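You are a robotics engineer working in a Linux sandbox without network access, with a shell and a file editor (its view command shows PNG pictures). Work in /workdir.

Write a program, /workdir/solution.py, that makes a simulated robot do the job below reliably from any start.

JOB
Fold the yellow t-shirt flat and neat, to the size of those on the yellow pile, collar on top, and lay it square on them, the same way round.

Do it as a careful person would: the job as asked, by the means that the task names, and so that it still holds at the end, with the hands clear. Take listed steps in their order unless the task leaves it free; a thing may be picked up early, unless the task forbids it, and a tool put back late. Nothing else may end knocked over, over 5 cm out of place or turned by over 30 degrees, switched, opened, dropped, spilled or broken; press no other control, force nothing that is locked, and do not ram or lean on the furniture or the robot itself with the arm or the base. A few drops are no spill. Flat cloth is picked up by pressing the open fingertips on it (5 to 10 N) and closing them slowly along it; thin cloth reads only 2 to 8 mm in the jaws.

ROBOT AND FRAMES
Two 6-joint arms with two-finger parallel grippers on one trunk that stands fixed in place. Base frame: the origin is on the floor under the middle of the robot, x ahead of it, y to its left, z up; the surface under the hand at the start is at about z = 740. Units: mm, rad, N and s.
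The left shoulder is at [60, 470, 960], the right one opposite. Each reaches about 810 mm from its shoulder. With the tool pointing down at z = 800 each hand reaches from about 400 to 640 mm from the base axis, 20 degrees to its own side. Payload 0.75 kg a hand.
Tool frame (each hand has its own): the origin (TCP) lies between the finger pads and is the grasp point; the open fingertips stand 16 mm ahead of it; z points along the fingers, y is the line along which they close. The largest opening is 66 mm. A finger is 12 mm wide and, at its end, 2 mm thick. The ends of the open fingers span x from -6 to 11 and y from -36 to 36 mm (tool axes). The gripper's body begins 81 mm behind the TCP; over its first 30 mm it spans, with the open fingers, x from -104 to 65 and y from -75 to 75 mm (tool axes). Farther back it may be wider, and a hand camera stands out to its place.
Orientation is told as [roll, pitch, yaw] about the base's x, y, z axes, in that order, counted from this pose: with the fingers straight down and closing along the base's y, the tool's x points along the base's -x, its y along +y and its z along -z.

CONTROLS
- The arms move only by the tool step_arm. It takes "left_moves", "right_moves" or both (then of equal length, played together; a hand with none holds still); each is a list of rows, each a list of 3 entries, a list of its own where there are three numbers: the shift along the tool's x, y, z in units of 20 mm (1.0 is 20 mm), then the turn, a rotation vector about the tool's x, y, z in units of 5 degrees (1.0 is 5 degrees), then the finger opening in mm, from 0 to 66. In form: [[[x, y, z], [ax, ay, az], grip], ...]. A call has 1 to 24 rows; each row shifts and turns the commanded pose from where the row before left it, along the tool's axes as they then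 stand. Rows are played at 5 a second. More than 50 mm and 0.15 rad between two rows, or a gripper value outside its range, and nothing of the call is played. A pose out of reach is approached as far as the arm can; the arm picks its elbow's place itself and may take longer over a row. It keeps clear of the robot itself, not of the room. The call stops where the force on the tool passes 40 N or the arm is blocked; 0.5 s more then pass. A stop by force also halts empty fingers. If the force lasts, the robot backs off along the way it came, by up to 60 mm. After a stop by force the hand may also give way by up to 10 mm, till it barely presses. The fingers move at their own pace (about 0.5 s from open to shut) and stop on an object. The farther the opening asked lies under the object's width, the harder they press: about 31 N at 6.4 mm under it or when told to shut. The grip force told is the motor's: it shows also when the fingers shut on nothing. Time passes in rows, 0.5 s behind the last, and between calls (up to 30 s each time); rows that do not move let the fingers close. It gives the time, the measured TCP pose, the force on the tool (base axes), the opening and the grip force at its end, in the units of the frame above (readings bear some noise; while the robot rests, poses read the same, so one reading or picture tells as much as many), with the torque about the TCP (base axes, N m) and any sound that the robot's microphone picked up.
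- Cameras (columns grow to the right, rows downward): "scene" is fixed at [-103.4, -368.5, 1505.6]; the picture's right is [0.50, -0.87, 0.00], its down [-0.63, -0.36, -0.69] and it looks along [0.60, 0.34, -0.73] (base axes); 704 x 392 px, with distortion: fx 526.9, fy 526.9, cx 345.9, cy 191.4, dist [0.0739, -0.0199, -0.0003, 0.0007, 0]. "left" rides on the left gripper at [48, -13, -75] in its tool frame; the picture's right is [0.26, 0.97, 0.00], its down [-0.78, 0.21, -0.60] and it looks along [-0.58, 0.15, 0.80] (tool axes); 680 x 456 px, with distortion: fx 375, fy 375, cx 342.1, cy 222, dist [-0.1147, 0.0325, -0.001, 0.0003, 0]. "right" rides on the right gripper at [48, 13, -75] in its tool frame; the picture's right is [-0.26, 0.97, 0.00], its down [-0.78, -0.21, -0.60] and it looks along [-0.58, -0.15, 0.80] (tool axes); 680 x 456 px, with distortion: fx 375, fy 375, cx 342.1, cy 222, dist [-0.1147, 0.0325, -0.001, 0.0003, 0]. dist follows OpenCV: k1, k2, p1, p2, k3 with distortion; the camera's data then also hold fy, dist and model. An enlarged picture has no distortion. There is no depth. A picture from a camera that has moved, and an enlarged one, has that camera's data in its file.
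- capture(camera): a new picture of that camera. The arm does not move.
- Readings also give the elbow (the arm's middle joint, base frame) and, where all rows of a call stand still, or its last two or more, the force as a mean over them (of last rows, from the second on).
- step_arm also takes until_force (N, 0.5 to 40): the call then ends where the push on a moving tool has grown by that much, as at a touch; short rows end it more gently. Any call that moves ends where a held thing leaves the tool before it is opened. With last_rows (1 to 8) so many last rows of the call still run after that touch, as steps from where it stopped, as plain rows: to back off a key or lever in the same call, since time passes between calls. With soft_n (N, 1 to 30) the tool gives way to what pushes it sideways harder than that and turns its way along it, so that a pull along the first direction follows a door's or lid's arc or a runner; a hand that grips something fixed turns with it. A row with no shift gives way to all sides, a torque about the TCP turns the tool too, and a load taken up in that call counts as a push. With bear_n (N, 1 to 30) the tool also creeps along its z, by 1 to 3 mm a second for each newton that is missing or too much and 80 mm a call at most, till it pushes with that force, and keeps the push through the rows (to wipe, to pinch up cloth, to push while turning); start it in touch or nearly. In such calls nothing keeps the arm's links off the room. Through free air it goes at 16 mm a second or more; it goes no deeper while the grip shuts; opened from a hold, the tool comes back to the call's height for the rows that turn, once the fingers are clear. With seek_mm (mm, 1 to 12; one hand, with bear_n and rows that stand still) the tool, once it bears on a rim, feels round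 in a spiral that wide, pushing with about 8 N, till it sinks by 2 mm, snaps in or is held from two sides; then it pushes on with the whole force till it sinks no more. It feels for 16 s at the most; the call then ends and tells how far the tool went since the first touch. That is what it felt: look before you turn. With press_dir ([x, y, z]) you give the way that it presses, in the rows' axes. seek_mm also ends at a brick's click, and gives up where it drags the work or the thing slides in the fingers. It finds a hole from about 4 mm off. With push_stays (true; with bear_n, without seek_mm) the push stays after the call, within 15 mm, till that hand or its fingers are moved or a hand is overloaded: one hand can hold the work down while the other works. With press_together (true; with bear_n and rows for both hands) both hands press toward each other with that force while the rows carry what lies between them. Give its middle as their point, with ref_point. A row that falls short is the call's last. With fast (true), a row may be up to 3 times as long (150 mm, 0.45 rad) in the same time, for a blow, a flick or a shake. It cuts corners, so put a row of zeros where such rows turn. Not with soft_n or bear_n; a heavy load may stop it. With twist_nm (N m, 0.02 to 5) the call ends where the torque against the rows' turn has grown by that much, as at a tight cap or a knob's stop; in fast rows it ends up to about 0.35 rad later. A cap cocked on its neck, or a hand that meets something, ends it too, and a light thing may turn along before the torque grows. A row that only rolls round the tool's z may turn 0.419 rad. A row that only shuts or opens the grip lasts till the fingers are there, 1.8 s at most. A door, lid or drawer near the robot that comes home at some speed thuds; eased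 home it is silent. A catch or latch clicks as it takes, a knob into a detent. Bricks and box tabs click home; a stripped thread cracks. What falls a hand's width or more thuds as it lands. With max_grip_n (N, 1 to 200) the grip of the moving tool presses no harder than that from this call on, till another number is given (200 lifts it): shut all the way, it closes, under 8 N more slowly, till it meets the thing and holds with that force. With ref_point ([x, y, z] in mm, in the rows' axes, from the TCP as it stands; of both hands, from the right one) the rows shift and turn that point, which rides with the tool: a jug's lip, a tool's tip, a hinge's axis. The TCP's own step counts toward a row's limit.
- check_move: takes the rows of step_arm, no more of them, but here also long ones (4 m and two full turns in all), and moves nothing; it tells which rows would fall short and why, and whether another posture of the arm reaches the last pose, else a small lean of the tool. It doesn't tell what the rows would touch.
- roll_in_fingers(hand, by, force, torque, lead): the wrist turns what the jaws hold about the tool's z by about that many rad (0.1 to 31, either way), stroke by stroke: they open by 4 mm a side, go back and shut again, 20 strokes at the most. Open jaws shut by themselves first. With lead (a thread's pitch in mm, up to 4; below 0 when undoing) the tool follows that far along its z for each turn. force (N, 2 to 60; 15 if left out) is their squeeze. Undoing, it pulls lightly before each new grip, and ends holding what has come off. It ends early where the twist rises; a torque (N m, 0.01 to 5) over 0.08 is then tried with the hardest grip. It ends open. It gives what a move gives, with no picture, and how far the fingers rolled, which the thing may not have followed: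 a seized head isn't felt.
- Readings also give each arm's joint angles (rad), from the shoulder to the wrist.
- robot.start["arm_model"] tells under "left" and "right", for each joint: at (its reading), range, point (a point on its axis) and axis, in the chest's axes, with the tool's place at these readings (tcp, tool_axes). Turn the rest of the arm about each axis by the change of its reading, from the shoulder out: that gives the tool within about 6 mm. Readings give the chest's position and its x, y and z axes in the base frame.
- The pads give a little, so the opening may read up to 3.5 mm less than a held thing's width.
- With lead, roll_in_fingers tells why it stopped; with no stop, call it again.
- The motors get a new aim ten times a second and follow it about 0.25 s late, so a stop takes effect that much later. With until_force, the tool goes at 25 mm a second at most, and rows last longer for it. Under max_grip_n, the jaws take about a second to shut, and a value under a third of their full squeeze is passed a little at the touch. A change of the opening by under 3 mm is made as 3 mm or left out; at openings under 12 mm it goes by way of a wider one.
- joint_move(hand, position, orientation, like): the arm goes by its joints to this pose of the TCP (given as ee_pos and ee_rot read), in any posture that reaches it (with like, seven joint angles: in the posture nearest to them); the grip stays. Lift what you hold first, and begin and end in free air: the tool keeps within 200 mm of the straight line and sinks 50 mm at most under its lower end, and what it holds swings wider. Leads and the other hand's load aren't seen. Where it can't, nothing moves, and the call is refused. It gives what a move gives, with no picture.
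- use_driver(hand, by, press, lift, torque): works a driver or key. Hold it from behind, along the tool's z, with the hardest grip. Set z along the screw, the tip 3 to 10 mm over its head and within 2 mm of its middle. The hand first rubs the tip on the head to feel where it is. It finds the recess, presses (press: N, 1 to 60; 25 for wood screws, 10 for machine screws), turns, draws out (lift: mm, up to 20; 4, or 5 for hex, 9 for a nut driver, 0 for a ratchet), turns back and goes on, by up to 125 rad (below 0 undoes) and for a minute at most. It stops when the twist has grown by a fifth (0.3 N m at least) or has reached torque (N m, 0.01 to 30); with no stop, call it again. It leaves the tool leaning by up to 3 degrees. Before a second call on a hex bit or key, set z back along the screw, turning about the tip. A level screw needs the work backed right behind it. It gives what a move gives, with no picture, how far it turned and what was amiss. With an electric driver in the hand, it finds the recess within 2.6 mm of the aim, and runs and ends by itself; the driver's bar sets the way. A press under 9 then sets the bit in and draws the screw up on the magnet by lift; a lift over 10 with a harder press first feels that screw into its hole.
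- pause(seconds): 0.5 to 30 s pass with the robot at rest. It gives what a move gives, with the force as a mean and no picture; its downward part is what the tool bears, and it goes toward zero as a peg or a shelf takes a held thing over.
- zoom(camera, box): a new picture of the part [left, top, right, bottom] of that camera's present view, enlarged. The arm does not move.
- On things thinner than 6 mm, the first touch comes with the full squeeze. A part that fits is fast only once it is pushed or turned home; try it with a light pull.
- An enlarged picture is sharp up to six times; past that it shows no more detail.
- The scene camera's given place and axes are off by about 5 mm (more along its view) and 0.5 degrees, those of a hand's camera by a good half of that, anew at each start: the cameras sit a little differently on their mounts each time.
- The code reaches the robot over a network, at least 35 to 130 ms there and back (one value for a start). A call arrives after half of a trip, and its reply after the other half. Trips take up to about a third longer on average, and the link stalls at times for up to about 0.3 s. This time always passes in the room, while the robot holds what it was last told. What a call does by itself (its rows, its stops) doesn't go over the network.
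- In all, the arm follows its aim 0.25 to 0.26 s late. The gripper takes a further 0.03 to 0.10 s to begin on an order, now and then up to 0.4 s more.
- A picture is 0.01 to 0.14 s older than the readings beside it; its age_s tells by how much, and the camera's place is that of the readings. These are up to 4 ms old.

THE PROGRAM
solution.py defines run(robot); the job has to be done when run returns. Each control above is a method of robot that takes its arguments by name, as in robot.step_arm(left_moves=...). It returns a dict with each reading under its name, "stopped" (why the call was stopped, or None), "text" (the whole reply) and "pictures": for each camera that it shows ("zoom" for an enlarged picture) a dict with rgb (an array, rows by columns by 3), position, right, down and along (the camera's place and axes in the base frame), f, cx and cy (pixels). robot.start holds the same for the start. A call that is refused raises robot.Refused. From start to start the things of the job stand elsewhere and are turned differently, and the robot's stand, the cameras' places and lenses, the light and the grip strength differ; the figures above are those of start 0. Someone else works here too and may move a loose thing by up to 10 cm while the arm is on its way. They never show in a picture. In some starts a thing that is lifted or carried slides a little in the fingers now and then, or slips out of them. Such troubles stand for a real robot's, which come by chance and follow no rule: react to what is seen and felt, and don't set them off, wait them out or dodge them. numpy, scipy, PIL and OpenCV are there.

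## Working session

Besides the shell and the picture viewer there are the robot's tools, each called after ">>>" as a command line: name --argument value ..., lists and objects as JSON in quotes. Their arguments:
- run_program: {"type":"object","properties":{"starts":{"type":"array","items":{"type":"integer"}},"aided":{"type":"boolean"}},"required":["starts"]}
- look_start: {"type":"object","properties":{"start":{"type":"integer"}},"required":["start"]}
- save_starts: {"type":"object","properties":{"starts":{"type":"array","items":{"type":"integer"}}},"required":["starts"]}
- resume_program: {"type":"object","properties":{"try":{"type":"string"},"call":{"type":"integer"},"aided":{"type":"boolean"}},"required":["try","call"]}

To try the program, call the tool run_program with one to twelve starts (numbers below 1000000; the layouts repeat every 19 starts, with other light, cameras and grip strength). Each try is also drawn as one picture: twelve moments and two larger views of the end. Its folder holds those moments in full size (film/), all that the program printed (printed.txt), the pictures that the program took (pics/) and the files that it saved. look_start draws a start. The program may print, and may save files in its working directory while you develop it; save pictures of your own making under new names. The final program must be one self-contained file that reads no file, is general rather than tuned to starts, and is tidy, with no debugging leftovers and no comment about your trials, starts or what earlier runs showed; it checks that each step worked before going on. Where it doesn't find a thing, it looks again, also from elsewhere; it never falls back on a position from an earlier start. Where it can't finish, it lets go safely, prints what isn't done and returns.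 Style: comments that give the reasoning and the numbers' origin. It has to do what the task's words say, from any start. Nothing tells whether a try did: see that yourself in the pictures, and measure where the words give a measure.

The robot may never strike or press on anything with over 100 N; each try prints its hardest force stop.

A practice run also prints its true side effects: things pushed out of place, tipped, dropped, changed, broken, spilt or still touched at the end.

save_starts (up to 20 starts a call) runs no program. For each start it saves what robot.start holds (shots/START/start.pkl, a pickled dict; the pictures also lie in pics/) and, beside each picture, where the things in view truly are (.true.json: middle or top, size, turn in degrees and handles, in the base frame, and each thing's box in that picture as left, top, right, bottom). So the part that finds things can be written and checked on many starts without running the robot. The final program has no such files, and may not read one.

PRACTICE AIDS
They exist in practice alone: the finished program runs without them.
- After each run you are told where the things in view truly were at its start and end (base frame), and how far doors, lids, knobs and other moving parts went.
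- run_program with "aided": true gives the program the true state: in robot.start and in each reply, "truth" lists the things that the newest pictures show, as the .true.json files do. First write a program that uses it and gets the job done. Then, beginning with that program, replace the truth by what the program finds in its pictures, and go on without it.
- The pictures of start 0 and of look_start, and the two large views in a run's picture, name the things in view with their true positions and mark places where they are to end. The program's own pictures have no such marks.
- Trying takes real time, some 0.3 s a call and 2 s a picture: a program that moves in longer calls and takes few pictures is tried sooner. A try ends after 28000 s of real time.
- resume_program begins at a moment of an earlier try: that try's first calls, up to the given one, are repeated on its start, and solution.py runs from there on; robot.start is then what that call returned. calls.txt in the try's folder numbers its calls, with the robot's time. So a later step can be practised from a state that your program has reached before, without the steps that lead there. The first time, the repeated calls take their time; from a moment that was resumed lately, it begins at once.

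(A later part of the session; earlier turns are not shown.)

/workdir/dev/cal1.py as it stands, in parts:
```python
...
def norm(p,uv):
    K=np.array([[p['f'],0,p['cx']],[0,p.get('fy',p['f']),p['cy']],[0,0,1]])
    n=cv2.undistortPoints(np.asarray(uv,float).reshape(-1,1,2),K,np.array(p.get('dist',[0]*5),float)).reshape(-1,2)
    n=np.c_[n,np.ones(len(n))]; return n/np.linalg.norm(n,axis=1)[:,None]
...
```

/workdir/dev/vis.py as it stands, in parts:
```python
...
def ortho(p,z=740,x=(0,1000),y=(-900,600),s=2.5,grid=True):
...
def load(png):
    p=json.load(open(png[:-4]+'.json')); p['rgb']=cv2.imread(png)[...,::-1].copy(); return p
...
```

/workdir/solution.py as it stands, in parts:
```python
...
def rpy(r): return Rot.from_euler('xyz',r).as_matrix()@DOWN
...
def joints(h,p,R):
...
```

```bash
cd /workdir; mkdir -p src; cat > src/a_motion.py <<'E'
import itertools

import cv2
import numpy as np
from scipy import ndimage
from scipy.optimize import least_squares, minimize
from scipy.spatial.transform import Rotation

HANDS = ("left", "right")
TABLE_Z = 740.0   # the work surface, from the task
TIP = 16.0        # the fingertips stand this far ahead of the TCP
OPEN = 66.0
UP = np.array([0.0, 0.0, 1.0])
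DOWN = np.diag([-1.0, 1.0, -1.0])   # tool axes at roll = pitch = yaw = 0


class GiveUp(Exception):
    """The job cannot be finished; the message says what is not done."""


class Interrupted(Exception):
    """A move could not be made or ended early; a new look may mend that."""


# ---------------------------------------------------------------- geometry

def unit(v):
    v = np.asarray(v, float)
    return v / max(np.linalg.norm(v), 1e-9)


def heading(v):
    return np.arctan2(v[1], v[0])


def direction(angle):
    return np.array([np.cos(angle), np.sin(angle)])


def across(v):
    """The plane vector v, turned a quarter to the left."""
    return np.array([-v[1], v[0]])


def wrap(angle, period=2 * np.pi):
    return (angle + period / 2) % period - period / 2


def above(xy, height):
    return np.array([xy[0], xy[1], TABLE_Z + height])


def turn(rotvec):
    return cv2.Rodrigues(np.asarray(rotvec, float))[0]


def rotvec(matrix):
    return Rotation.from_matrix(matrix).as_rotvec()


def leaning(toward, angle):
    """The turn that swings hanging fingers by an angle toward a heading."""
    return turn(angle * np.array([np.sin(toward), -np.cos(toward), 0.0]))


def tool_axes(yaw, lean=0.0):
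    """Fingers down, swung about their closing line, which so stays level."""
    return leaning(yaw, lean) @ turn(yaw * UP) @ DOWN


# -------------------------------------------------------------------- arms

class Arm:
    """One arm. A pose is (point between the fingertips, tool axes).

    The six angles are base yaw, upper arm's pitch from the vertical, elbow
    bend, forearm roll, wrist bend and tool roll. The true angles are the
    motors' angles plus `offset`, which the calibration finds.
    """

    # The joint ranges of arm_model in these angles, less a margin for sag.
    # The wrist stays bent one way, so it never flips through its singularity.
    LOW = np.array([-2.0, -1.0, 0.15, -2.9, 0.2, -2.95])
    HIGH = np.array([2.0, 1.395, 2.7, 2.9, 2.16, 2.95])

    def __init__(self, name, start):
        model = start["arm_model"][name]
        points = np.array(model["point"] + [model["tcp"]]) + start["chest position"]
        shoulder, elbow, wrist, tcp = points[[1, 3, 5, 7]]
        self.name = name
        self.side = np.sign(shoulder[1])
        self.shoulder = shoulder
        self.upper = np.linalg.norm(elbow - shoulder)
        self.fore = np.linalg.norm(wrist - elbow)
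        self.hand = np.linalg.norm(tcp - wrist) + TIP
        self.offset = np.zeros(6)
        self.mount = np.zeros(6)   # the camera's turn and shift on the tool
        self.grip = OPEN
        self.read(start)
        self.sent = self.motors    # the pose that the next row starts from

    def read(self, reply):
        axes = Rotation.from_euler("xyz", reply[self.name + "_ee_rot"]).as_matrix() @ DOWN
        self.motors = (np.array(reply[self.name + "_ee_pos"]) + TIP * axes[:, 2], axes)
        self.width = reply[self.name + "_gripper_width"]

    def angles(self, pose):
        tip, axes = pose
        wrist = tip - self.hand * axes[:, 2] - self.shoulder
        a, b, c = self.upper, self.fore, np.linalg.norm(wrist)
        bend = np.pi - np.arccos(np.clip((a * a + b * b - c * c) / (2 * a * b), -1, 1))
        pitch = np.arccos(wrist[2] / c) - np.arccos(np.clip((a * a + c * c - b * b) / (2 * a * c), -1, 1))
        forearm = turn(heading(wrist) * UP) @ turn([0, pitch + bend - np.pi / 2, 0])
        m = forearm.T @ (axes[:, ::-1] * [1, 1, -1])
        return np.array([heading(wrist), pitch, bend, np.arctan2(m[1, 0], -m[2, 0]),
                         np.arccos(np.clip(m[0, 0], -1, 1)), np.arctan2(m[0, 1], m[0, 2])])

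    def pose(self, q):
        base = turn(q[0] * UP)
        forearm = base @ turn([0, q[1] + q[2] - np.pi / 2, 0])
        m = forearm @ turn([q[3], 0, 0]) @ turn([0, q[4], 0]) @ turn([q[5], 0, 0])
        elbow = self.shoulder + self.upper * base @ [np.sin(q[1]), 0, np.cos(q[1])]
        return elbow + self.fore * forearm[:, 0] + self.hand * m[:, 0], m[:, ::-1] * [-1, 1, 1]

    def to_true(self, pose):
        return self.pose(self.angles(pose) + self.offset)

    def to_motors(self, pose):
        return self.pose(self.angles(pose) - self.offset)

    def reaches(self, pose):
        q = self.angles(pose) - self.offset
        return bool(np.all((q > self.LOW) & (q < self.HIGH)))

    def stretched(self, tip, axes):
        """The pose at tip, its fingers swung outward no more than reach needs."""
        outward = heading(tip - self.shoulder)
        for angle in np.radians(sorted(range(-44, 102, 2), key=abs)):
            pose = (tip, leaning(outward, angle) @ axes)
            if self.reaches(pose):
                return pose
        return None

    @property
    def aim(self):
        return self.to_true(self.sent)

    @property
    def actual(self):
        return self.to_true(self.motors)

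    @property
    def holds(self):
        # Empty jaws shut to 0; the thinnest cloth reads about 2 mm.
        return self.grip == 0 and self.width > 0.6


class Motion:
    """Collects rows for both arms and plays them in as few calls as may be."""

    def __init__(self, robot):
        self.robot = robot
        self.arms = [Arm(name, robot.start) for name in HANDS]
        self.rows = {arm: [] for arm in self.arms}

    def row(self, poses=None, grips=None, fast=False):
        """Queue a step to true poses; split it if it is too long for a row."""
        goals = {arm: arm.sent for arm in self.arms}
        goals.update({arm: arm.to_motors(pose) for arm, pose in (poses or {}).items()})
        steps = {}
        for arm, (tip, axes) in goals.items():
            tip0, axes0 = arm.sent
            steps[arm] = (tip - tip0 - TIP * (axes - axes0)[:, 2], rotvec(axes0.T @ axes))
        # A row may take 50 mm and 0.15 rad, a fast one three times that.
        size = max(max(np.linalg.norm(s) / 49.5, np.linalg.norm(t) / 0.148) for s, t in steps.values())
        count = max(1, int(np.ceil(size / (3 if fast else 1))))
        for arm, (shift, twist) in steps.items():
            arm.grip = float((grips or {}).get(arm, arm.grip))
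            for i in range(count):
                axes = arm.sent[1] @ turn(twist * i / count)
                self.rows[arm].append([(axes.T @ shift / count / 20).tolist(),
                                       (np.degrees(twist) / count / 5).tolist(), arm.grip])
            arm.sent = goals[arm]

    def line(self, goals, step=45.0, grips=None):
        """Queue straight paths to the goal poses, about `step` mm a row."""
        starts = {arm: arm.aim for arm in goals}
        twists = {arm: rotvec(starts[arm][1].T @ goals[arm][1]) for arm in goals}
        count = max(1, int(np.ceil(max(max(np.linalg.norm(goals[arm][0] - starts[arm][0]) / step,
                                           np.linalg.norm(twists[arm]) / 0.125) for arm in goals))))
        for s in np.arange(1, count + 1) / count:
            poses = {arm: arm.stretched(tip + s * (goals[arm][0] - tip), axes @ turn(s * twists[arm]))
                     for arm, (tip, axes) in starts.items()}
            if any(pose is None for pose in poses.values()):
                self.play()
                raise Interrupted("a path leaves the arm's reach")
            self.row(poses, grips)

    def swing(self, goals, grips=None):
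        """Move empty hands through free air, joint by joint in proportion."""
        ends = {arm: (arm.angles(arm.aim), arm.angles(goal)) for arm, goal in goals.items()}
        floor = {arm: min(arm.aim[0][2], goal[0][2]) for arm, goal in goals.items()}
        pace = np.array([0.14, 0.14, 0.18, 0.3, 0.25, 0.35])   # rad a row; slower where heavy
        count = max(2, int(np.ceil(max(np.max(np.abs(b - a) / pace) for a, b in ends.values()))))
        for s in np.arange(1, count + 1) / count:
            poses = {}
            for arm, (a, b) in ends.items():
                tip, axes = arm.pose(a + s * (b - a))
                raised = (np.array([tip[0], tip[1], max(tip[2], floor[arm])]), axes)
                poses[arm] = raised if arm.reaches(raised) else (tip, axes)
            self.row(poses, grips, fast=True)
        self.row()
        self.play(fast=True)

    def play(self, **options):
        rows, self.rows = self.rows, {arm: [] for arm in self.arms}
        for i in range(0, len(rows[self.arms[0]]), 24):
            reply = self.robot.step_arm(**{arm.name + "_moves": rows[arm][i:i + 24] for arm in self.arms},
                                        **options)
            for arm in self.arms:
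                arm.read(reply)
            if reply["stopped"] or "out of reach" in reply["text"]:
                # The rest of the rows was not played: go on from where the arms are.
                for arm in self.arms:
                    arm.sent = arm.motors
                raise Interrupted(reply["stopped"] or "a pose was out of reach")

E
cat > src/b_camera.py <<'E'

# ----------------------------------------------------------------- cameras

class View:
    """A picture, with its lens and the place that it was taken from."""

    def __init__(self, picture, arm=None):
        self.rgb = np.ascontiguousarray(picture["rgb"], np.uint8)
        self.lens = np.array([[picture["f"], 0, picture["cx"]],
                              [0, picture.get("fy", picture["f"]), picture["cy"]], [0, 0, 1]])
        self.dist = np.array(picture.get("dist", np.zeros(5)), float)
        self.position = np.array(picture["position"], float)
        self.axes = np.column_stack([picture["right"], picture["down"], picture["along"]])
        self.arm = arm
        if arm:
            tip, axes = arm.motors
            self.angles = arm.angles(arm.motors)
            self.on_tool = (axes.T @ (self.position - tip), axes.T @ self.axes)
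            self.correct()

    def correct(self):
        """Place a hand camera by its arm's present calibration."""
        arm = self.arm
        tip, axes = arm.pose(self.angles + arm.offset)
        self.position = tip + axes @ (self.on_tool[0] + arm.mount[3:])
        self.axes = axes @ turn(arm.mount[:3]) @ self.on_tool[1]

    def pixels(self, points):
        local = ((points - self.position) @ self.axes).astype(np.float32)
        depth = np.maximum(local[..., 2], 1)
        x, y = np.clip(local[..., 0] / depth, -3, 3), np.clip(local[..., 1] / depth, -3, 3)
        k1, k2, p1, p2, k3 = self.dist.tolist()
        r2 = x * x + y * y
        gain = 1 + r2 * (k1 + r2 * (k2 + r2 * k3))
        bent = np.stack([x * gain + 2 * p1 * x * y + p2 * (r2 + 2 * x * x),
                         y * gain + 2 * p2 * x * y + p1 * (r2 + 2 * y * y)], -1)
        bent[r2 > 2] = 9   # far outside the picture the lens formula folds back
        return (bent * self.lens.diagonal()[:2] + self.lens[:2, 2]).astype(np.float32)

    def sample(self, image, points):
        """The values of an image of this view where a grid of points shows."""
        return cv2.remap(image, self.pixels(points), None, cv2.INTER_LINEAR)

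    def colours(self):
        """Masks of the yellow cloth, of its red print and of the bare table."""
        smooth = cv2.GaussianBlur(self.rgb, (0, 0), 0.8).astype(np.float32)
        _, sat, val = cv2.split(cv2.cvtColor(smooth, cv2.COLOR_RGB2HSV))
        # The table is the bright grey thing in view: it gives the white balance.
        grey = sat < max(0.3, np.percentile(sat, 5) + 0.01)
        white = np.median(smooth[grey & (val >= np.percentile(val[grey], 75))], axis=0)
        hue, sat, val = cv2.split(cv2.cvtColor(smooth / np.maximum(white, 1), cv2.COLOR_RGB2HSV))
        yellow = (hue > 39) & (hue < 66) & (sat > 0.42) & (val > 0.2)   # wood lies below hue 39
        red = ((hue < 22) | (hue > 345)) & (sat > 0.5) & (val > 0.35)
        return yellow, red, (sat < 0.25) & (val > 0.6)


def grid(low, high, cell, z):
    """Points of a level plane; rows run along x and columns along y."""
    x, y = np.meshgrid(np.arange(low[0], high[0], cell), np.arange(low[1], high[1], cell), indexing="ij")
    return np.stack([x, y, np.full(x.shape, z)], -1).astype(float)


def camera_pose(arm, eye, target, yaw):
    """The pose whose camera, at eye, sees the target between the open fingers."""
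    lens = np.array([48, -13 * arm.side, -75 - TIP])   # from the task's camera data
    sight = unit([-0.55, 0.15 * arm.side, 0.82])
    axes = tool_axes(yaw, -0.6)
    now, wanted = axes @ sight, unit(target - eye)
    axes = turn(unit(np.cross(now, wanted)) * np.arccos(np.clip(now @ wanted, -1, 1))) @ axes
    return eye - axes @ lens, axes


def cloth_features(view):
    """SIFT features of the cloth's weave and print, and the rays to them.

    They are found in a top view, which makes far-apart views look alike.
    """
    points = grid((150, -660), (720, 240), 1.0, TABLE_Z + 35)
    yellow, red, _ = view.colours()
    mask = cv2.morphologyEx(view.sample(np.uint8(yellow | red), points), cv2.MORPH_CLOSE, np.ones((15, 15)))
    sift = cv2.SIFT_create(1200, contrastThreshold=0.005)
    keys, descriptors = sift.detectAndCompute(view.sample(view.rgb, points)[..., 1],
                                              cv2.erode(mask, np.ones((7, 7))))
    places = points[0, 0] + np.array([(k.pt[1], k.pt[0], 0) for k in keys]).reshape(-1, 3)
    rays = (places - view.position) @ view.axes
    return places[:, :2], descriptors, rays / np.linalg.norm(rays, axis=1, keepdims=True)


def match_views(views):
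    """Rows of (view i, view j, ray in i, ray in j) for features seen twice."""
    features = [cloth_features(view) for view in views]
    matches = []
    for (i, a), (j, b) in itertools.combinations(enumerate(features), 2):
        if min(len(a[0]), len(b[0])) < 10:
            continue
        pairs = np.array([(m.queryIdx, m.trainIdx) for m, second in cv2.BFMatcher().knnMatch(a[1], b[1], 2)
                          if m.distance < 0.72 * second.distance])
        if len(pairs) < 8:
            continue
        _, agree = cv2.estimateAffine2D(a[0][pairs[:, 0]], b[0][pairs[:, 1]], ransacReprojThreshold=6)
        pairs = pairs[agree.ravel() > 0]
        if len(pairs) >= 8:
            matches += [(i, j, a[2][m], b[2][n]) for m, n in pairs[::1 + len(pairs) // 25]]
    return matches


def fit_offsets(arms, views):
    """Set the joint offsets so that rays to the same feature meet.

    Returns the share of features whose rays then meet within 1.5 pixels.
    """
    matches = match_views(views)
    if sum(views[i].arm is not views[j].arm for i, j, _, _ in matches) < 30:
        return 0.0
    first, second, rays1, rays2 = (np.array(column) for column in zip(*matches))
    # Expected sizes: the wrist bears the task's 2 to 6 degrees, the long links
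    # only its "some millimetres"; a camera's mount is off 0.3 degrees and 3 mm.
    spread = np.r_[np.radians([1, 0.5, 0.5, 3, 3, 3, 0.25, 0.25, 0.25]), 2, 2, 2]

    def misses(x):
        for arm, values in zip(arms, x.reshape(2, -1) * spread):
            arm.offset, arm.mount = values[:6], values[6:]
        for view in views:
            view.correct()
        eyes, axes = np.array([v.position for v in views]), np.array([v.axes for v in views])
        u = np.einsum("nij,nj->ni", axes[first], rays1)
        v = np.einsum("nij,nj->ni", axes[second], rays2)
        base = eyes[second] - eyes[first]
        scale = np.sqrt((np.cross(base, u) ** 2 + np.cross(base, v) ** 2).sum(1)) + 1e-6
        return views[0].lens[0, 0] * (np.cross(u, v) * base).sum(1) / scale

    def residuals(x, knee):
        r = misses(x)   # beyond the knee, false matches count less and less
        return np.r_[0.5 * r / (1 + (r / knee) ** 2) ** 0.3, x]

    x = np.zeros(2 * len(spread))
    for knee in (10, 1):
        x = least_squares(residuals, x, args=(knee,), max_nfev=12).x
    return np.mean(np.abs(misses(x)) < 1.5)


def calibration_poses(arm, target):
    """Views of the target that between them work every joint of the arm."""
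    # The camera's place from the target (ahead, to the arm's side, up) and
    # the hand's yaw from the arm's own heading.
    stations = [(-20, 170, 300, 0), (80, 130, 260, 70), (0, 20, 330, 120), (-40, 60, 450, 95),
                (60, 30, 250, 10), (100, 200, 330, -60), (-50, 40, 260, -80), (30, 100, 480, -135)]
    poses = []
    for ahead, aside, up, yaw in stations:
        eye = target + [ahead, aside * arm.side, up]
        eye[:2] = np.clip(eye[:2], (300, -330), (560, 250))   # clear of the trunk and the walls
        for _ in range(12):
            pose = camera_pose(arm, eye, target, heading(eye - arm.shoulder) + arm.side * np.radians(yaw))
            if arm.reaches(pose):
                poses.append(pose)
                break
            eye[:2] += 20 * unit((arm.shoulder - eye)[:2])
    return poses

E
cat > src/c_top.py <<'E'

# ---------------------------------------------------------------- top view

CELL = 2.0                             # mm; about the hand cameras' resolution
MAP_LOW = np.array([80.0, -740.0])     # the map spans all that the arms reach
MAP_HIGH = np.array([860.0, 340.0])


def to_cells(xy):
    """Base-frame points as (column, row) of the map."""
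    return ((np.asarray(xy) - MAP_LOW) / CELL)[..., ::-1]


def to_mm(cells):
    return np.asarray(cells, float)[..., ::-1] * CELL + MAP_LOW


def disc(radius):
    size = 2 * int(round(radius / CELL)) + 1
    return cv2.getStructuringElement(cv2.MORPH_ELLIPSE, (size, size))


def places(mask):
    return np.argwhere(mask) * CELL + MAP_LOW


def outline(mask):
    contours, _ = cv2.findContours(np.uint8(mask), cv2.RETR_EXTERNAL, cv2.CHAIN_APPROX_NONE)
    return to_mm(max(contours, key=cv2.contourArea)[:, 0])


def pieces(mask, least_area):
    """The connected parts of a mask, the largest first."""
    labels, count = ndimage.label(mask)
    areas = np.bincount(labels.ravel(), minlength=count + 1) * CELL ** 2
    return [labels == i for i in np.argsort(-areas) if i and areas[i] >= least_area]


class TopView:
    """Several views merged on a level plane."""

    def __init__(self, views, height=3.0):
        self.views = views
        points = grid(MAP_LOW, MAP_HIGH, CELL, TABLE_Z + height)
        votes = sum(np.float32(view.sample(np.float32(np.dstack(view.colours())), points) > 0.5)
                    for view in views)
        yellow, red, table = votes.transpose(2, 0, 1)
        # Raised cloth hides table behind it, so one sight of bare table decides.
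        cloth = cv2.morphologyEx(np.uint8((yellow + red > 0) & (table == 0)), cv2.MORPH_CLOSE, disc(4))
        self.cloth = cv2.morphologyEx(np.uint8(ndimage.binary_fill_holes(cloth)), cv2.MORPH_OPEN, disc(2)) > 0
        self.red = self.cloth & (red > yellow)
        self.table = table > 0

E
cat > dev/dbg.py <<'E'

# ---- development only
import pickle, time, traceback
LOGF=None
def log(*a):
    global LOGF
    if LOGF is None: LOGF=open('log.txt','w')
    with np.printoptions(precision=1,suppress=True): print(*a,file=LOGF,flush=True)
class Spy:
    def __init__(s,robot):
        s.r=robot; s.start=robot.start; s.Refused=robot.Refused; s.t0=time.time(); s.truth=None; s.motion=None; s.trace=[]; s.note(robot.start); s.n=0
        if 'arm_model' not in s.start:
            s.start=dict(robot.pause(seconds=0.5) if 'left_ee_pos' not in s.start else s.start)
            s.start['arm_model']={h:{'point':[[60,470*g,0]]*3+[[60,470*g,305.9]]*2+[[360,470*g,305.9]]*2,'tcp':[559.8,470*g,305.9]} for h,g in(('left',1),('right',-1))}
    def note(s,r):
        for t in r.get('truth') or []:
            if t['name']=='yellow t-shirt': s.truth=t
    def __getattr__(s,name):
        def f(**k):
            r=getattr(s.r,name)(**k); s.note(r); s.n+=1
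            if 'left_ee_pos' in r:
                s.last=r; txt=f"  #{s.n} {name} rows {len(k.get('left_moves',[]))} t {r['t']} real {time.time()-s.t0:.0f}"
                for a in s.motion.arms if s.motion else []:
                    a.read(r); e=a.motors[0]-a.sent[0]
                    txt+=' | %s at %s err %s F %s w %s'%(a.name[0],a.actual[0].round().astype(int),e.round().astype(int),np.round(r[a.name+'_force']).astype(int),a.width)
                    s.trace.append((s.n,a.name,a.angles(a.sent),a.angles(a.motors)))
                log(txt)
                for l in r['text'].split('\n'):
                    if l and not l.startswith(('t:','left_','right_','chest','left joints allow','right joints allow')): log('     >',l)
            return r
        return f
    def tell(s,tag=''):
        if s.truth: log('TRUTH',tag,{k:v for k,v in s.truth.items() if k not in('name',)})
def mosaic(views,height=3.0,low=(120,-700),high=(820,320),cell=1.0,centre=None):
    pts=grid(low,high,cell,TABLE_Z+height); acc=np.zeros(pts.shape); W=np.zeros(pts.shape[:2])
    for v in views:
        y,r,t=v.colours(); m=cv2.morphologyEx(np.uint8(y|r|t),cv2.MORPH_CLOSE,np.ones((25,25)))
        m[[0,-1]]=0; m[:,[0,-1]]=0
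        w=v.sample(np.minimum(cv2.distanceTransform(m,cv2.DIST_L2,3),25)/25+0.02,pts)**4
        d=v.position-pts; w=w*(d[...,2]/np.linalg.norm(d,axis=-1))**12*(1 if v.arm else 0.02)
        acc+=w[...,None]*v.sample(v.rgb,pts); W+=w
    return np.uint8(acc/np.maximum(W,1e-20)[...,None])
NSAVE=[0]
def save_top(top,tag,lines=(),dots=()):
    im=np.ascontiguousarray(mosaic(top.views)[...,::-1]); px=lambda p:np.int32(np.round((np.asarray(p)[...,:2]-[120,-700])[...,::-1]))
    for l in lines: cv2.polylines(im,[px(l)],True,(255,0,0),1)
    for d in dots: cv2.circle(im,tuple(px(d).tolist()),4,(255,0,255),-1)
    NSAVE[0]+=1; name=f'top{NSAVE[0]:02d}_{tag}'
    cv2.imwrite(name+'.jpg',im[::-1,::-1],[1,92])
def dump_views(views,name):
    pickle.dump([dict(v.__dict__,arm=v.arm.name if v.arm else None,rgb=cv2.imencode('.jpg',v.rgb,[1,97])[1]) for v in views],open(name+'.pkl','wb'))
E
cat > dev/e1.py <<'E'

class Job:
    def __init__(self, robot):
        self.robot=robot; self.motion=Motion(robot); self.arms=self.left,self.right=self.motion.arms
    def view(self, arm=None):
        name=arm.name if arm else 'scene'
        return View(self.robot.capture(camera=name)['pictures'][name],arm)
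    def overhead(self,arm,x,y,h=520):
        return camera_pose(arm,above((x,y),h),above((x,y*0.85),0),np.pi+arm.side*0.25)
    def calibrate(self,target):
        rest={arm:self.overhead(arm,400,300*arm.side) for arm in self.arms}
        views=[]
        self.motion.swing({self.right:(np.array([330,-380,1100.]),tool_axes(0.3))})
        for arm in self.arms:
            for pose in calibration_poses(arm,target):
                self.motion.swing({arm:pose}); views.append(self.view(arm))
            self.motion.swing({arm:rest[arm]})
        t=time.process_time(); q=fit_offsets(self.arms,views)
        log('cal',q,len(views),time.process_time()-t,[(np.degrees(a.offset),a.mount[3:]) for a in self.arms])
        pickle.dump([(a.offset,a.mount) for a in self.arms],open('offsets.pkl','wb'))
    def look(self,tag):
        views=[]
        for x,y in((500,115),(400,190)):
            self.motion.swing({a:self.overhead(a,x,y*a.side-20) for a in self.arms},{a:OPEN for a in self.arms})
            views+=[self.view(a) for a in self.arms]
        top=TopView(views); save_top(top,tag,[outline(m) for m in pieces(top.cloth,5000)],self.robot.truth['own_corners']); dump_views(views,f'views{NSAVE[0]:02d}'); self.robot.tell(tag)
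        return top
    def pinch_pose(self,arm,xy,closing):
        best=None; out=heading(above(xy,0)-arm.shoulder)
        for dy in np.radians(np.arange(-90,91,10)):
            yaw=out+dy
            for lean in np.radians(np.arange(0,50,4)):
                R=tool_axes(yaw,lean)
                if arm.reaches((above(xy,-12),R)) and arm.reaches((above(xy,60),R)):
                    c=abs(wrap(yaw+np.pi/2-heading(closing),np.pi))+0.7*lean+0.05*abs(dy)
                    if best is None or c<best[0]: best=(c,yaw,lean)
                    break
        return best
    def pinch(self,spots,opening=36,push=10):
        M=self.motion; plan={a:self.pinch_pose(a,*spots[a]) for a in spots}; log('pinch',{a.name:(spots[a][0],np.degrees(plan[a][1:])) for a in spots})
        at=lambda z:{a:(above(spots[a][0],z),tool_axes(*plan[a][1:])) for a in spots}
        M.swing({a:a.stretched(*p) for a,p in at(110).items()},{a:opening for a in spots})
        M.line(at(25)); M.play()
        trim={a:(a.aim[0]-a.actual[0])*[1,1,0] for a in spots}
        at2=lambda z:{a:(p+trim[a],R) for a,(p,R) in at(z).items()}
        M.line(at2(-push),step=15); M.play()
        for a in spots: self.view(a)
        for i,g in enumerate(np.linspace(opening,0,7)[1:]): M.row(at2(-push+1.5*(i%2==0)),{a:g for a in spots})
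        M.row(at2(-push+2)); M.row(at2(-push+4)); M.line(at2(50),step=25); M.play()
        for a in spots: self.view(a)
        return {a:plan[a][1] for a in spots}
    def carry(self,goals,step=45):
        self.motion.line({a:a.stretched(np.array(p,float),tool_axes(y)) for a,(p,y) in goals.items()},step)
    def release(self,arms,away):
        M=self.motion
        M.row({a:(a.aim[0]+[0,0,2],a.aim[1]) for a in arms},{a:30 for a in arms}); M.row({a:(a.aim[0]+[0,0,2],a.aim[1]) for a in arms})
        M.line({a:(a.aim[0]+[away[0]*10,away[1]*10,25],a.aim[1]) for a in arms},15); M.line({a:(a.aim[0]+[0,0,90],a.aim[1]) for a in arms}); M.play()
def tip_near(top,xy,depth):
    m=min(pieces(top.cloth,5000),key=lambda m:np.linalg.norm(places(m)-xy,axis=1).min()); P=places(m)
    inward=unit(P[np.linalg.norm(P-xy,axis=1)<40].mean(0)-xy)
    return xy+inward*depth,across(inward)
def run(robot):
    robot=Spy(robot); J=Job(robot); robot.motion=M=J.motion; L,R=J.arms
    try:
        J.calibrate(np.array(robot.truth['centre']))
        top=J.look('heap')
        spot=tip_near(top,np.array(robot.truth['corners'][0][:2]),14)
        yaw=J.pinch({R:spot})[R]
        J.carry({R:(above(spot[0],300),yaw)}); J.carry({R:(above((300,160),500),1.0)}); M.play(); J.view(); robot.tell('hang')
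        J.carry({R:(above((470,-40),230),0.0)},40); J.carry({R:(above((610,-200),12),-0.85)},40); M.play(); J.release([R],unit([1,-1]))
        top=J.look('drag')
        O=outline(max(pieces(top.cloth,5000),key=lambda m:places(m)[:,1].mean() if places(m)[:,1].mean()<200 else -999))
        head=O[np.argmax(O@unit([310,-360]))]; tail=O[np.argmax(np.linalg.norm(O-head,axis=1))]
        for stage in (0,1):
            spots={L:tip_near(top,tail,16),R:tip_near(top,head,16)}
            d=spots[L][0]-spots[R][0]; span=np.linalg.norm(d); rot=np.pi/2-heading(d); log('span',span,np.degrees(rot))
            yaw=J.pinch(spots)
            H=(340,440)[stage]; mid=(spots[L][0]+spots[R][0])/2
            for s in (0,0.33,0.66,1):
                c=mid+s*(np.array([290,-20])-mid); J.carry({a:(above(c+a.side*span/2*direction(heading(d)+s*rot),H*(0.5+0.5*min(1,1.5*s))),yaw[a]+s*rot) for a in J.arms})
            M.play(); J.view(); robot.tell('hang')
            J.carry({a:(above(((610,660)[stage],-20+a.side*span/2),12),yaw[a]+rot) for a in J.arms},35); M.play(); J.release(J.arms,(1,0))
            top=J.look('lay')
            C=np.array(robot.truth['own_corners'])[:2,:2]; tail,head=C[np.argsort(-C[:,1])]
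    except Exception: log(traceback.format_exc()); print(traceback.format_exc()[-300:])
    pickle.dump(robot.trace,open('trace.pkl','wb'))
E
cat > dev/fake.py <<'E'
"""kinematic stand-in: plays rows exactly, shows one fixed top picture on the table plane"""
import numpy as np, cv2, pickle, json, sys, os
sys.path.insert(0,'/workdir/dev')
from scipy.spatial.transform import Rotation as Rot
import vis, lib0
class Fake:
    class Refused(Exception): pass
    def __init__(s,st=12,image=None):
        s.start=pickle.load(open(f'/workdir/shots/{st}/start.pkl','rb')); s.start['truth']=json.load(open(f'/workdir/shots/{st}/pics/000_scene.true.json'))['things']
        s.s=dict(s.start); s.pose={h:(np.array(s.s[h+'_ee_pos']),lib0.rpy(s.s[h+'_ee_rot'])) for h in lib0.HANDS}
        s.img=image if image is not None else vis.ortho(s.start['pictures']['scene'],750,(120,820),(-700,320),1,False)
        s.cam={}
        for h in lib0.HANDS:
            p=s.start['pictures'][h]; t,R=s.pose[h]; s.cam[h]=(R.T@(p['position']-t),R.T@np.column_stack([p['right'],p['down'],p['along']]))
    def step_arm(s,fast=False,**k):
        f=3 if fast else 1
        for h in lib0.HANDS:
            rows=k.get(h+'_moves',[]); assert len(rows)<=24
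            for sh,tw,g in rows:
                p,R=s.pose[h]; assert np.linalg.norm(sh)*20<=50*f and np.radians(np.linalg.norm(tw)*5)<=.15*f and 0<=g<=66
                s.pose[h]=(p+R@sh*20,R@Rot.from_rotvec(np.radians(tw)*5).as_matrix()); s.s[h+'_gripper_width']=max(g,3)
                q=lib0.joints(h,*s.pose[h])
                if q is not None and (q[1]>1.22 or q[4]>2.19 or abs(q[5])>3.05): print('LIMIT',h,q)
            s.s[h+'_ee_pos']=s.pose[h][0].tolist(); s.s[h+'_ee_rot']=Rot.from_matrix(s.pose[h][1]@lib0.DOWN).as_euler('xyz').tolist()
        s.s['t']=round(s.s['t']+.2*len(rows)+.6,1); s.s['text']=''
        return dict(s.s)
    def pause(s,seconds): return dict(s.s)
    def capture(s,camera):
        p=dict(s.start['pictures'][camera])
        if camera!='scene':
            t,R=s.pose[camera]; c=t+R@s.cam[camera][0]; A=R@s.cam[camera][1]; p.update(position=c,right=A[:,0],down=A[:,1],along=A[:,2])
            if not hasattr(s,'n'):
                uv=np.stack(np.meshgrid(np.arange(680.),np.arange(456.)),-1).reshape(-1,1,2)
                n=cv2.undistortPoints(uv,np.array([[p['f'],0,p['cx']],[0,p['f'],p['cy']],[0,0,1]]),p['dist']).reshape(456,680,2); s.n=np.dstack([n,np.ones((456,680))])
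            d=s.n@A.T; P=c+d*((745-c[2])/np.minimum(d[...,2:],-1e-3))
            p['rgb']=cv2.remap(s.img,np.float32(319-P[...,1]),np.float32(819-P[...,0]),1)[...,::-1]
        return dict(stopped=None,text='',pictures={camera:p},truth=s.start['truth'])
if __name__=='__main__':
    os.makedirs('/tmp/fk',exist_ok=True); os.chdir('/tmp/fk'); os.system('rm -f /tmp/fk/*')
    sys.path.insert(0,'/workdir'); import solution
    solution.run(Fake(int(sys.argv[1]) if len(sys.argv)>1 else 12, cv2.imread(sys.argv[2]) if len(sys.argv)>2 else None))
E
cat src/[abc]_*.py dev/dbg.py dev/e1.py > solution.py; time python3 dev/fake.py; grep -v '#' /tmp/fk/log.txt | cut -c1-250; tail -2 /tmp/fk/log.txt | cut -c1-200
```

```text
^^^^^^^^^^^^^^^^^^^^^^^^^^^^^^^^^^^^^^^^^^^^^^^^^^^^^^^^^^^^^^^
  File "/workdir/solution.py", line 188, in line
    twists = {arm: rotvec(starts[arm][1].T @ goals[arm][1]) for arm in goals}
                                             ~~~~~~~~~~^^^
TypeError: 'NoneType' object is not subscriptable

cal 0.9986481919567421 16 5.327236516 [(array([-0.,  0.,  0.,  0.,  0., -0.]), array([ 0., -0., -0.])), (array([ 0.,  0., -0.,  0.,  0., -0.]), array([-0., -0.,  0.]))]
TRUTH heap {'centre': [363.0, -113.0, 762.0], 'corners': [[473.0, -98.0, 751.0], [325.0, 10.0, 745.0], [251.0, -115.0, 755.0], [353.0, -208.0, 757.0]], 'top_z': 805.0, 'own_corners': [[310.0, -129.0, 743.0], [368.0, -108.0, 742.0], [387.0, -179.0, 74
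pinch {'right': (array([459.1, -99.8]), array([2.8, 0. ]))}
TRUTH hang {'centre': [363.0, -113.0, 762.0], 'corners': [[473.0, -98.0, 751.0], [325.0, 10.0, 745.0], [251.0, -115.0, 755.0], [353.0, -208.0, 757.0]], 'top_z': 805.0, 'own_corners': [[310.0, -129.0, 743.0], [368.0, -108.0, 742.0], [387.0, -179.0, 74
TRUTH drag {'centre': [363.0, -113.0, 762.0], 'corners': [[473.0, -98.0, 751.0], [325.0, 10.0, 745.0], [251.0, -115.0, 755.0], [353.0, -208.0, 757.0]], 'top_z': 805.0, 'own_corners': [[310.0, -129.0, 743.0], [368.0, -108.0, 742.0], [387.0, -179.0, 74
span 215.92176706069984 -28.48711493783588
pinch {'left': (array([319. ,   6.3]), array([-80.8,   0. ])), 'right': (array([ 422. , -183.5]), array([-51.6,   0. ]))}
TRUTH hang {'centre': [363.0, -113.0, 762.0], 'corners': [[473.0, -98.0, 751.0], [325.0, 10.0, 745.0], [251.0, -115.0, 755.0], [353.0, -208.0, 757.0]], 'top_z': 805.0, 'own_corners': [[310.0, -129.0, 743.0], [368.0, -108.0, 742.0], [387.0, -179.0, 74
TRUTH lay {'centre': [363.0, -113.0, 762.0], 'corners': [[473.0, -98.0, 751.0], [325.0, 10.0, 745.0], [251.0, -115.0, 755.0], [353.0, -208.0, 757.0]], 'top_z': 805.0, 'own_corners': [[310.0, -129.0, 743.0], [368.0, -108.0, 742.0], [387.0, -179.0, 741
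span 47.16362828895745 77.23771825451112
pinch {'left': (array([ 368., -108.]), array([-91.9,  24. ])), 'right': (array([ 322. , -118.4]), array([43.3,  0. ]))}
TRUTH hang {'centre': [363.0, -113.0, 762.0], 'corners': [[473.0, -98.0, 751.0], [325.0, 10.0, 745.0], [251.0, -115.0, 755.0], [353.0, -208.0, 757.0]], 'top_z': 805.0, 'own_corners': [[310.0, -129.0, 743.0], [368.0, -108.0, 742.0], [387.0, -179.0, 74
Traceback (most recent call last):
  File "/workdir/solution.py", line 572, in run
    J.carry({a:(above(((610,660)[stage],-20+a.side*span/2),12),yaw[a]+rot) for a in J.arms},35); M.play(); J.release(J.arms,(1,0))
    ~~~~~~~^^^^^^^^^^^^^^^^^^^^^^^^^^^^^^^^^^^^^^^^^^^^^^^^^^^^^^^^^^^^^^^^^^^^^^^^^^^^^^^^^^^^
  File "/workdir/solution.py", line 543, in carry
    self.motion.line({a:a.stretched(np.array(p,float),tool_axes(y)) for a,(p,y) in goals.items()},step)
    ~~~~~~~~~~~~~~~~^^^^^^^^^^^^^^^^^^^^^^^^^^^^^^^^^^^^^^^^^^^^^^^^^^^^^^^^^^^^^^^^^^^^^^^^^^^^^^^^^^^
  File "/workdir/solution.py", line 188, in line
    twists = {arm: rotvec(starts[arm][1].T @ goals[arm][1]) for arm in goals}
                                             ~~~~~~~~~~^^^
TypeError: 'NoneType' object is not subscriptable

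TypeError: 'NoneType' object is not subscriptable

real	0m7.937s
user	0m8.809s
sys	0m0.791s
```

>>> run_program --starts '[0,7,12,16,4,14]' --aided true

```text
start 0: the program ran to its end; ended at 93 s after 75 calls; force stops 0; side effects: none; picture: runs/007_start0/film.png
truly, at the start (base frame, mm): yellow t-shirt middle [341.0, -113.0, 762.0], its own corners (two of the hem, then the upper outer ends) [[285.0, -116.0, 743.0], [347.0, -109.0, 742.0], [348.0, -183.0, 741.0], [342.0, 10.0, 742.0]], the middle of its top edge [396.0, -97.0, 742.0], 22% lying open; folded yellow t-shirt middle [367.0, -454.0, 771.0], turned -87.0 degrees
truly, at the end (base frame, mm): yellow t-shirt middle [541.0, -32.0, 749.0], its own corners (two of the hem, then the upper outer ends) [[578.0, 187.0, 742.0], [449.0, 190.0, 742.0], [396.0, -131.0, 741.0], [514.0, -155.0, 741.0]], the middle of its top edge [602.0, -205.0, 742.0], 58% lying open
self.pinch_pose(a,*spots[a]) for a in spots}; log('pinch',{a.name:(spots[a][0],np.degrees(plan[a][1:])) for a in spots})
                                                                                                                     ~~~~~~~^^^^
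TypeError: 'NoneType' object is not subscriptable

start 7: the program ran to its end; ended at 79 s after 68 calls; force stops 1, the hardest at 40 N; side effects: party tee is still touched; picture: runs/007_start7/film.png
truly, at the start (base frame, mm): yellow t-shirt middle [384.0, -96.0, 762.0], its own corners (two of the hem, then the upper outer ends) [[337.0, -125.0, 743.0], [387.0, -90.0, 742.0], [424.0, -154.0, 741.0], [327.0, 13.0, 742.0]], the middle of its top edge [425.0, -56.0, 742.0], 22% lying open; folded yellow t-shirt middle [462.0, -498.0, 771.0], turned -109.0 degrees; folded yellow t-shirt middle [457.0, -504.0, 750.0], turned -112.0 degrees
truly, at the end (base frame, mm): yellow t-shirt middle [505.0, -52.0, 754.0], its own corners (two of the hem, then the upper outer ends) [[453.0, 123.0, 742.0], [467.0, 167.0, 752.0], [366.0, -104.0, 742.0], [530.0, -214.0, 741.0]], the middle of its top edge [565.0, -206.0, 773.0], 56% lying open; folded yellow t-shirt middle [462.0, -498.0, 771.0], turned -109.0 degrees; folded yellow t-shirt middle [457.0, -504.0, 750.0], turned -112.0 degrees; fourth bench drawer middle [456.0, 562.0, 695.0], slid to 0.0 (shut 0.0, open 360.0)
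truly, parts that move: fourth bench drawer slides from 0 (shut) to 360 (open) mm: 0 at the start, 0 to 0 on the way, 0 at the end
~~~^^
  File "solution.py", line 226, in play
    raise Interrupted(reply["stopped"] or "a pose was out of reach")
<run_path>.Interrupted: stopped in row 14 (left hand): the force on the tool passed its limit at 40 N (the readings are from after the stop); the commanded pose is now the measured one

start 12: the program ran to its end; ended at 115 s after 93 calls; force stops 0; side effects: none; picture: runs/007_start12/film.png
truly, at the start (base frame, mm): yellow t-shirt middle [363.0, -113.0, 762.0], its own corners (two of the hem, then the upper outer ends) [[310.0, -129.0, 743.0], [368.0, -108.0, 742.0], [387.0, -179.0, 741.0], [336.0, 7.0, 742.0]], the middle of its top edge [414.0, -85.0, 742.0], 22% lying open; folded yellow t-shirt middle [346.0, -441.0, 771.0], turned -59.0 degrees; folded yellow t-shirt middle [348.0, -452.0, 750.0], turned -62.0 degrees
truly, at the end (base frame, mm): yellow t-shirt middle [509.0, -31.0, 749.0], its own corners (two of the hem, then the upper outer ends) [[660.0, 112.0, 752.0], [654.0, -143.0, 749.0], [446.0, -224.0, 741.0], [372.0, 103.0, 754.0]], the middle of its top edge [336.0, -30.0, 742.0], 67% lying open

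start 16: the program ran to its end; ended at 39 s after 36 calls; force stops 0; side effects: none; picture: runs/007_start16/film.png
truly, at the start (base frame, mm): yellow t-shirt middle [316.0, -34.0, 762.0], its own corners (two of the hem, then the upper outer ends) [[268.0, -60.0, 743.0], [320.0, -28.0, 742.0], [353.0, -94.0, 741.0], [265.0, 78.0, 742.0]], the middle of its top edge [360.0, 4.0, 742.0], 22% lying open; folded yellow t-shirt middle [408.0, -484.0, 771.0], turned -86.0 degrees; folded yellow t-shirt middle [410.0, -490.0, 750.0], turned -88.0 degrees
truly, at the end (base frame, mm): yellow t-shirt middle [316.0, -34.0, 762.0], its own corners (two of the hem, then the upper outer ends) [[268.0, -60.0, 743.0], [320.0, -28.0, 742.0], [353.0, -94.0, 741.0], [265.0, 78.0, 742.0]], the middle of its top edge [360.0, 4.0, 742.0], 22% lying open
^^^^^^^^^^^^^^^^^^^^^^^^^^^^^^^^^^^^^^^^^^^^^^^^^^^
  File "solution.py", line 213, in swing
    self.play(fast=True)
    ~~~~~~~~~^^^^^^^^^^^
  File "solution.py", line 226, in play
    raise Interrupted(reply["stopped"] or "a pose was out of reach")
<run_path>.Interrupted: a pose was out of reach

start 4: the program ran to its end; ended at 75 s after 63 calls; force stops 1, the hardest at 40 N; side effects: party tee is still touched; picture: runs/007_start4/film.png
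truly, at the start (base frame, mm): yellow t-shirt middle [336.0, -91.0, 762.0], its own corners (two of the hem, then the upper outer ends) [[282.0, -102.0, 743.0], [342.0, -87.0, 742.0], [353.0, -159.0, 741.0], [322.0, 31.0, 742.0]], the middle of its top edge [389.0, -69.0, 742.0], 22% lying open; folded yellow t-shirt middle [343.0, -504.0, 771.0], turned -70.0 degrees; folded yellow t-shirt middle [346.0, -510.0, 750.0], turned -72.0 degrees
truly, at the end (base frame, mm): yellow t-shirt middle [449.0, -52.0, 753.0], its own corners (two of the hem, then the upper outer ends) [[337.0, 92.0, 751.0], [383.0, 117.0, 743.0], [438.0, 48.0, 757.0], [557.0, -29.0, 753.0]], the middle of its top edge [591.0, -158.0, 742.0], 36% lying open; folded yellow t-shirt middle [343.0, -504.0, 771.0], turned -70.0 degrees
~~~^^
  File "solution.py", line 226, in play
    raise Interrupted(reply["stopped"] or "a pose was out of reach")
<run_path>.Interrupted: stopped in row 2 (right hand): the force on the tool passed its limit at 40 N (the readings are from after the stop); the commanded pose is now the measured one

start 14: the program ran to its end; ended at 66 s after 52 calls; force stops 0; side effects: none; picture: runs/007_start14/film.png
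truly, at the start (base frame, mm): yellow t-shirt middle [439.0, -24.0, 762.0], its own corners (two of the hem, then the upper outer ends) [[384.0, -33.0, 743.0], [444.0, -20.0, 742.0], [453.0, -93.0, 741.0], [429.0, 98.0, 742.0]], the middle of its top edge [493.0, -3.0, 742.0], 22% lying open; folded yellow t-shirt middle [413.0, -460.0, 771.0], turned -84.0 degrees; folded yellow t-shirt middle [415.0, -465.0, 750.0], turned -86.0 degrees
truly, at the end (base frame, mm): yellow t-shirt middle [455.0, -56.0, 753.0], its own corners (two of the hem, then the upper outer ends) [[310.0, 67.0, 742.0], [389.0, 84.0, 742.0], [469.0, 69.0, 752.0], [589.0, -26.0, 742.0]], the middle of its top edge [606.0, -152.0, 742.0], 41% lying open
^^^^^^^^^^^^^^^^^^^^^^^^^^^^^^^^^^^^^^^^^^^^^^^^^^^
  File "solution.py", line 213, in swing
    self.play(fast=True)
    ~~~~~~~~~^^^^^^^^^^^
  File "solution.py", line 226, in play
    raise Interrupted(reply["stopped"] or "a pose was out of reach")
<run_path>.Interrupted: a pose was out of reach
```

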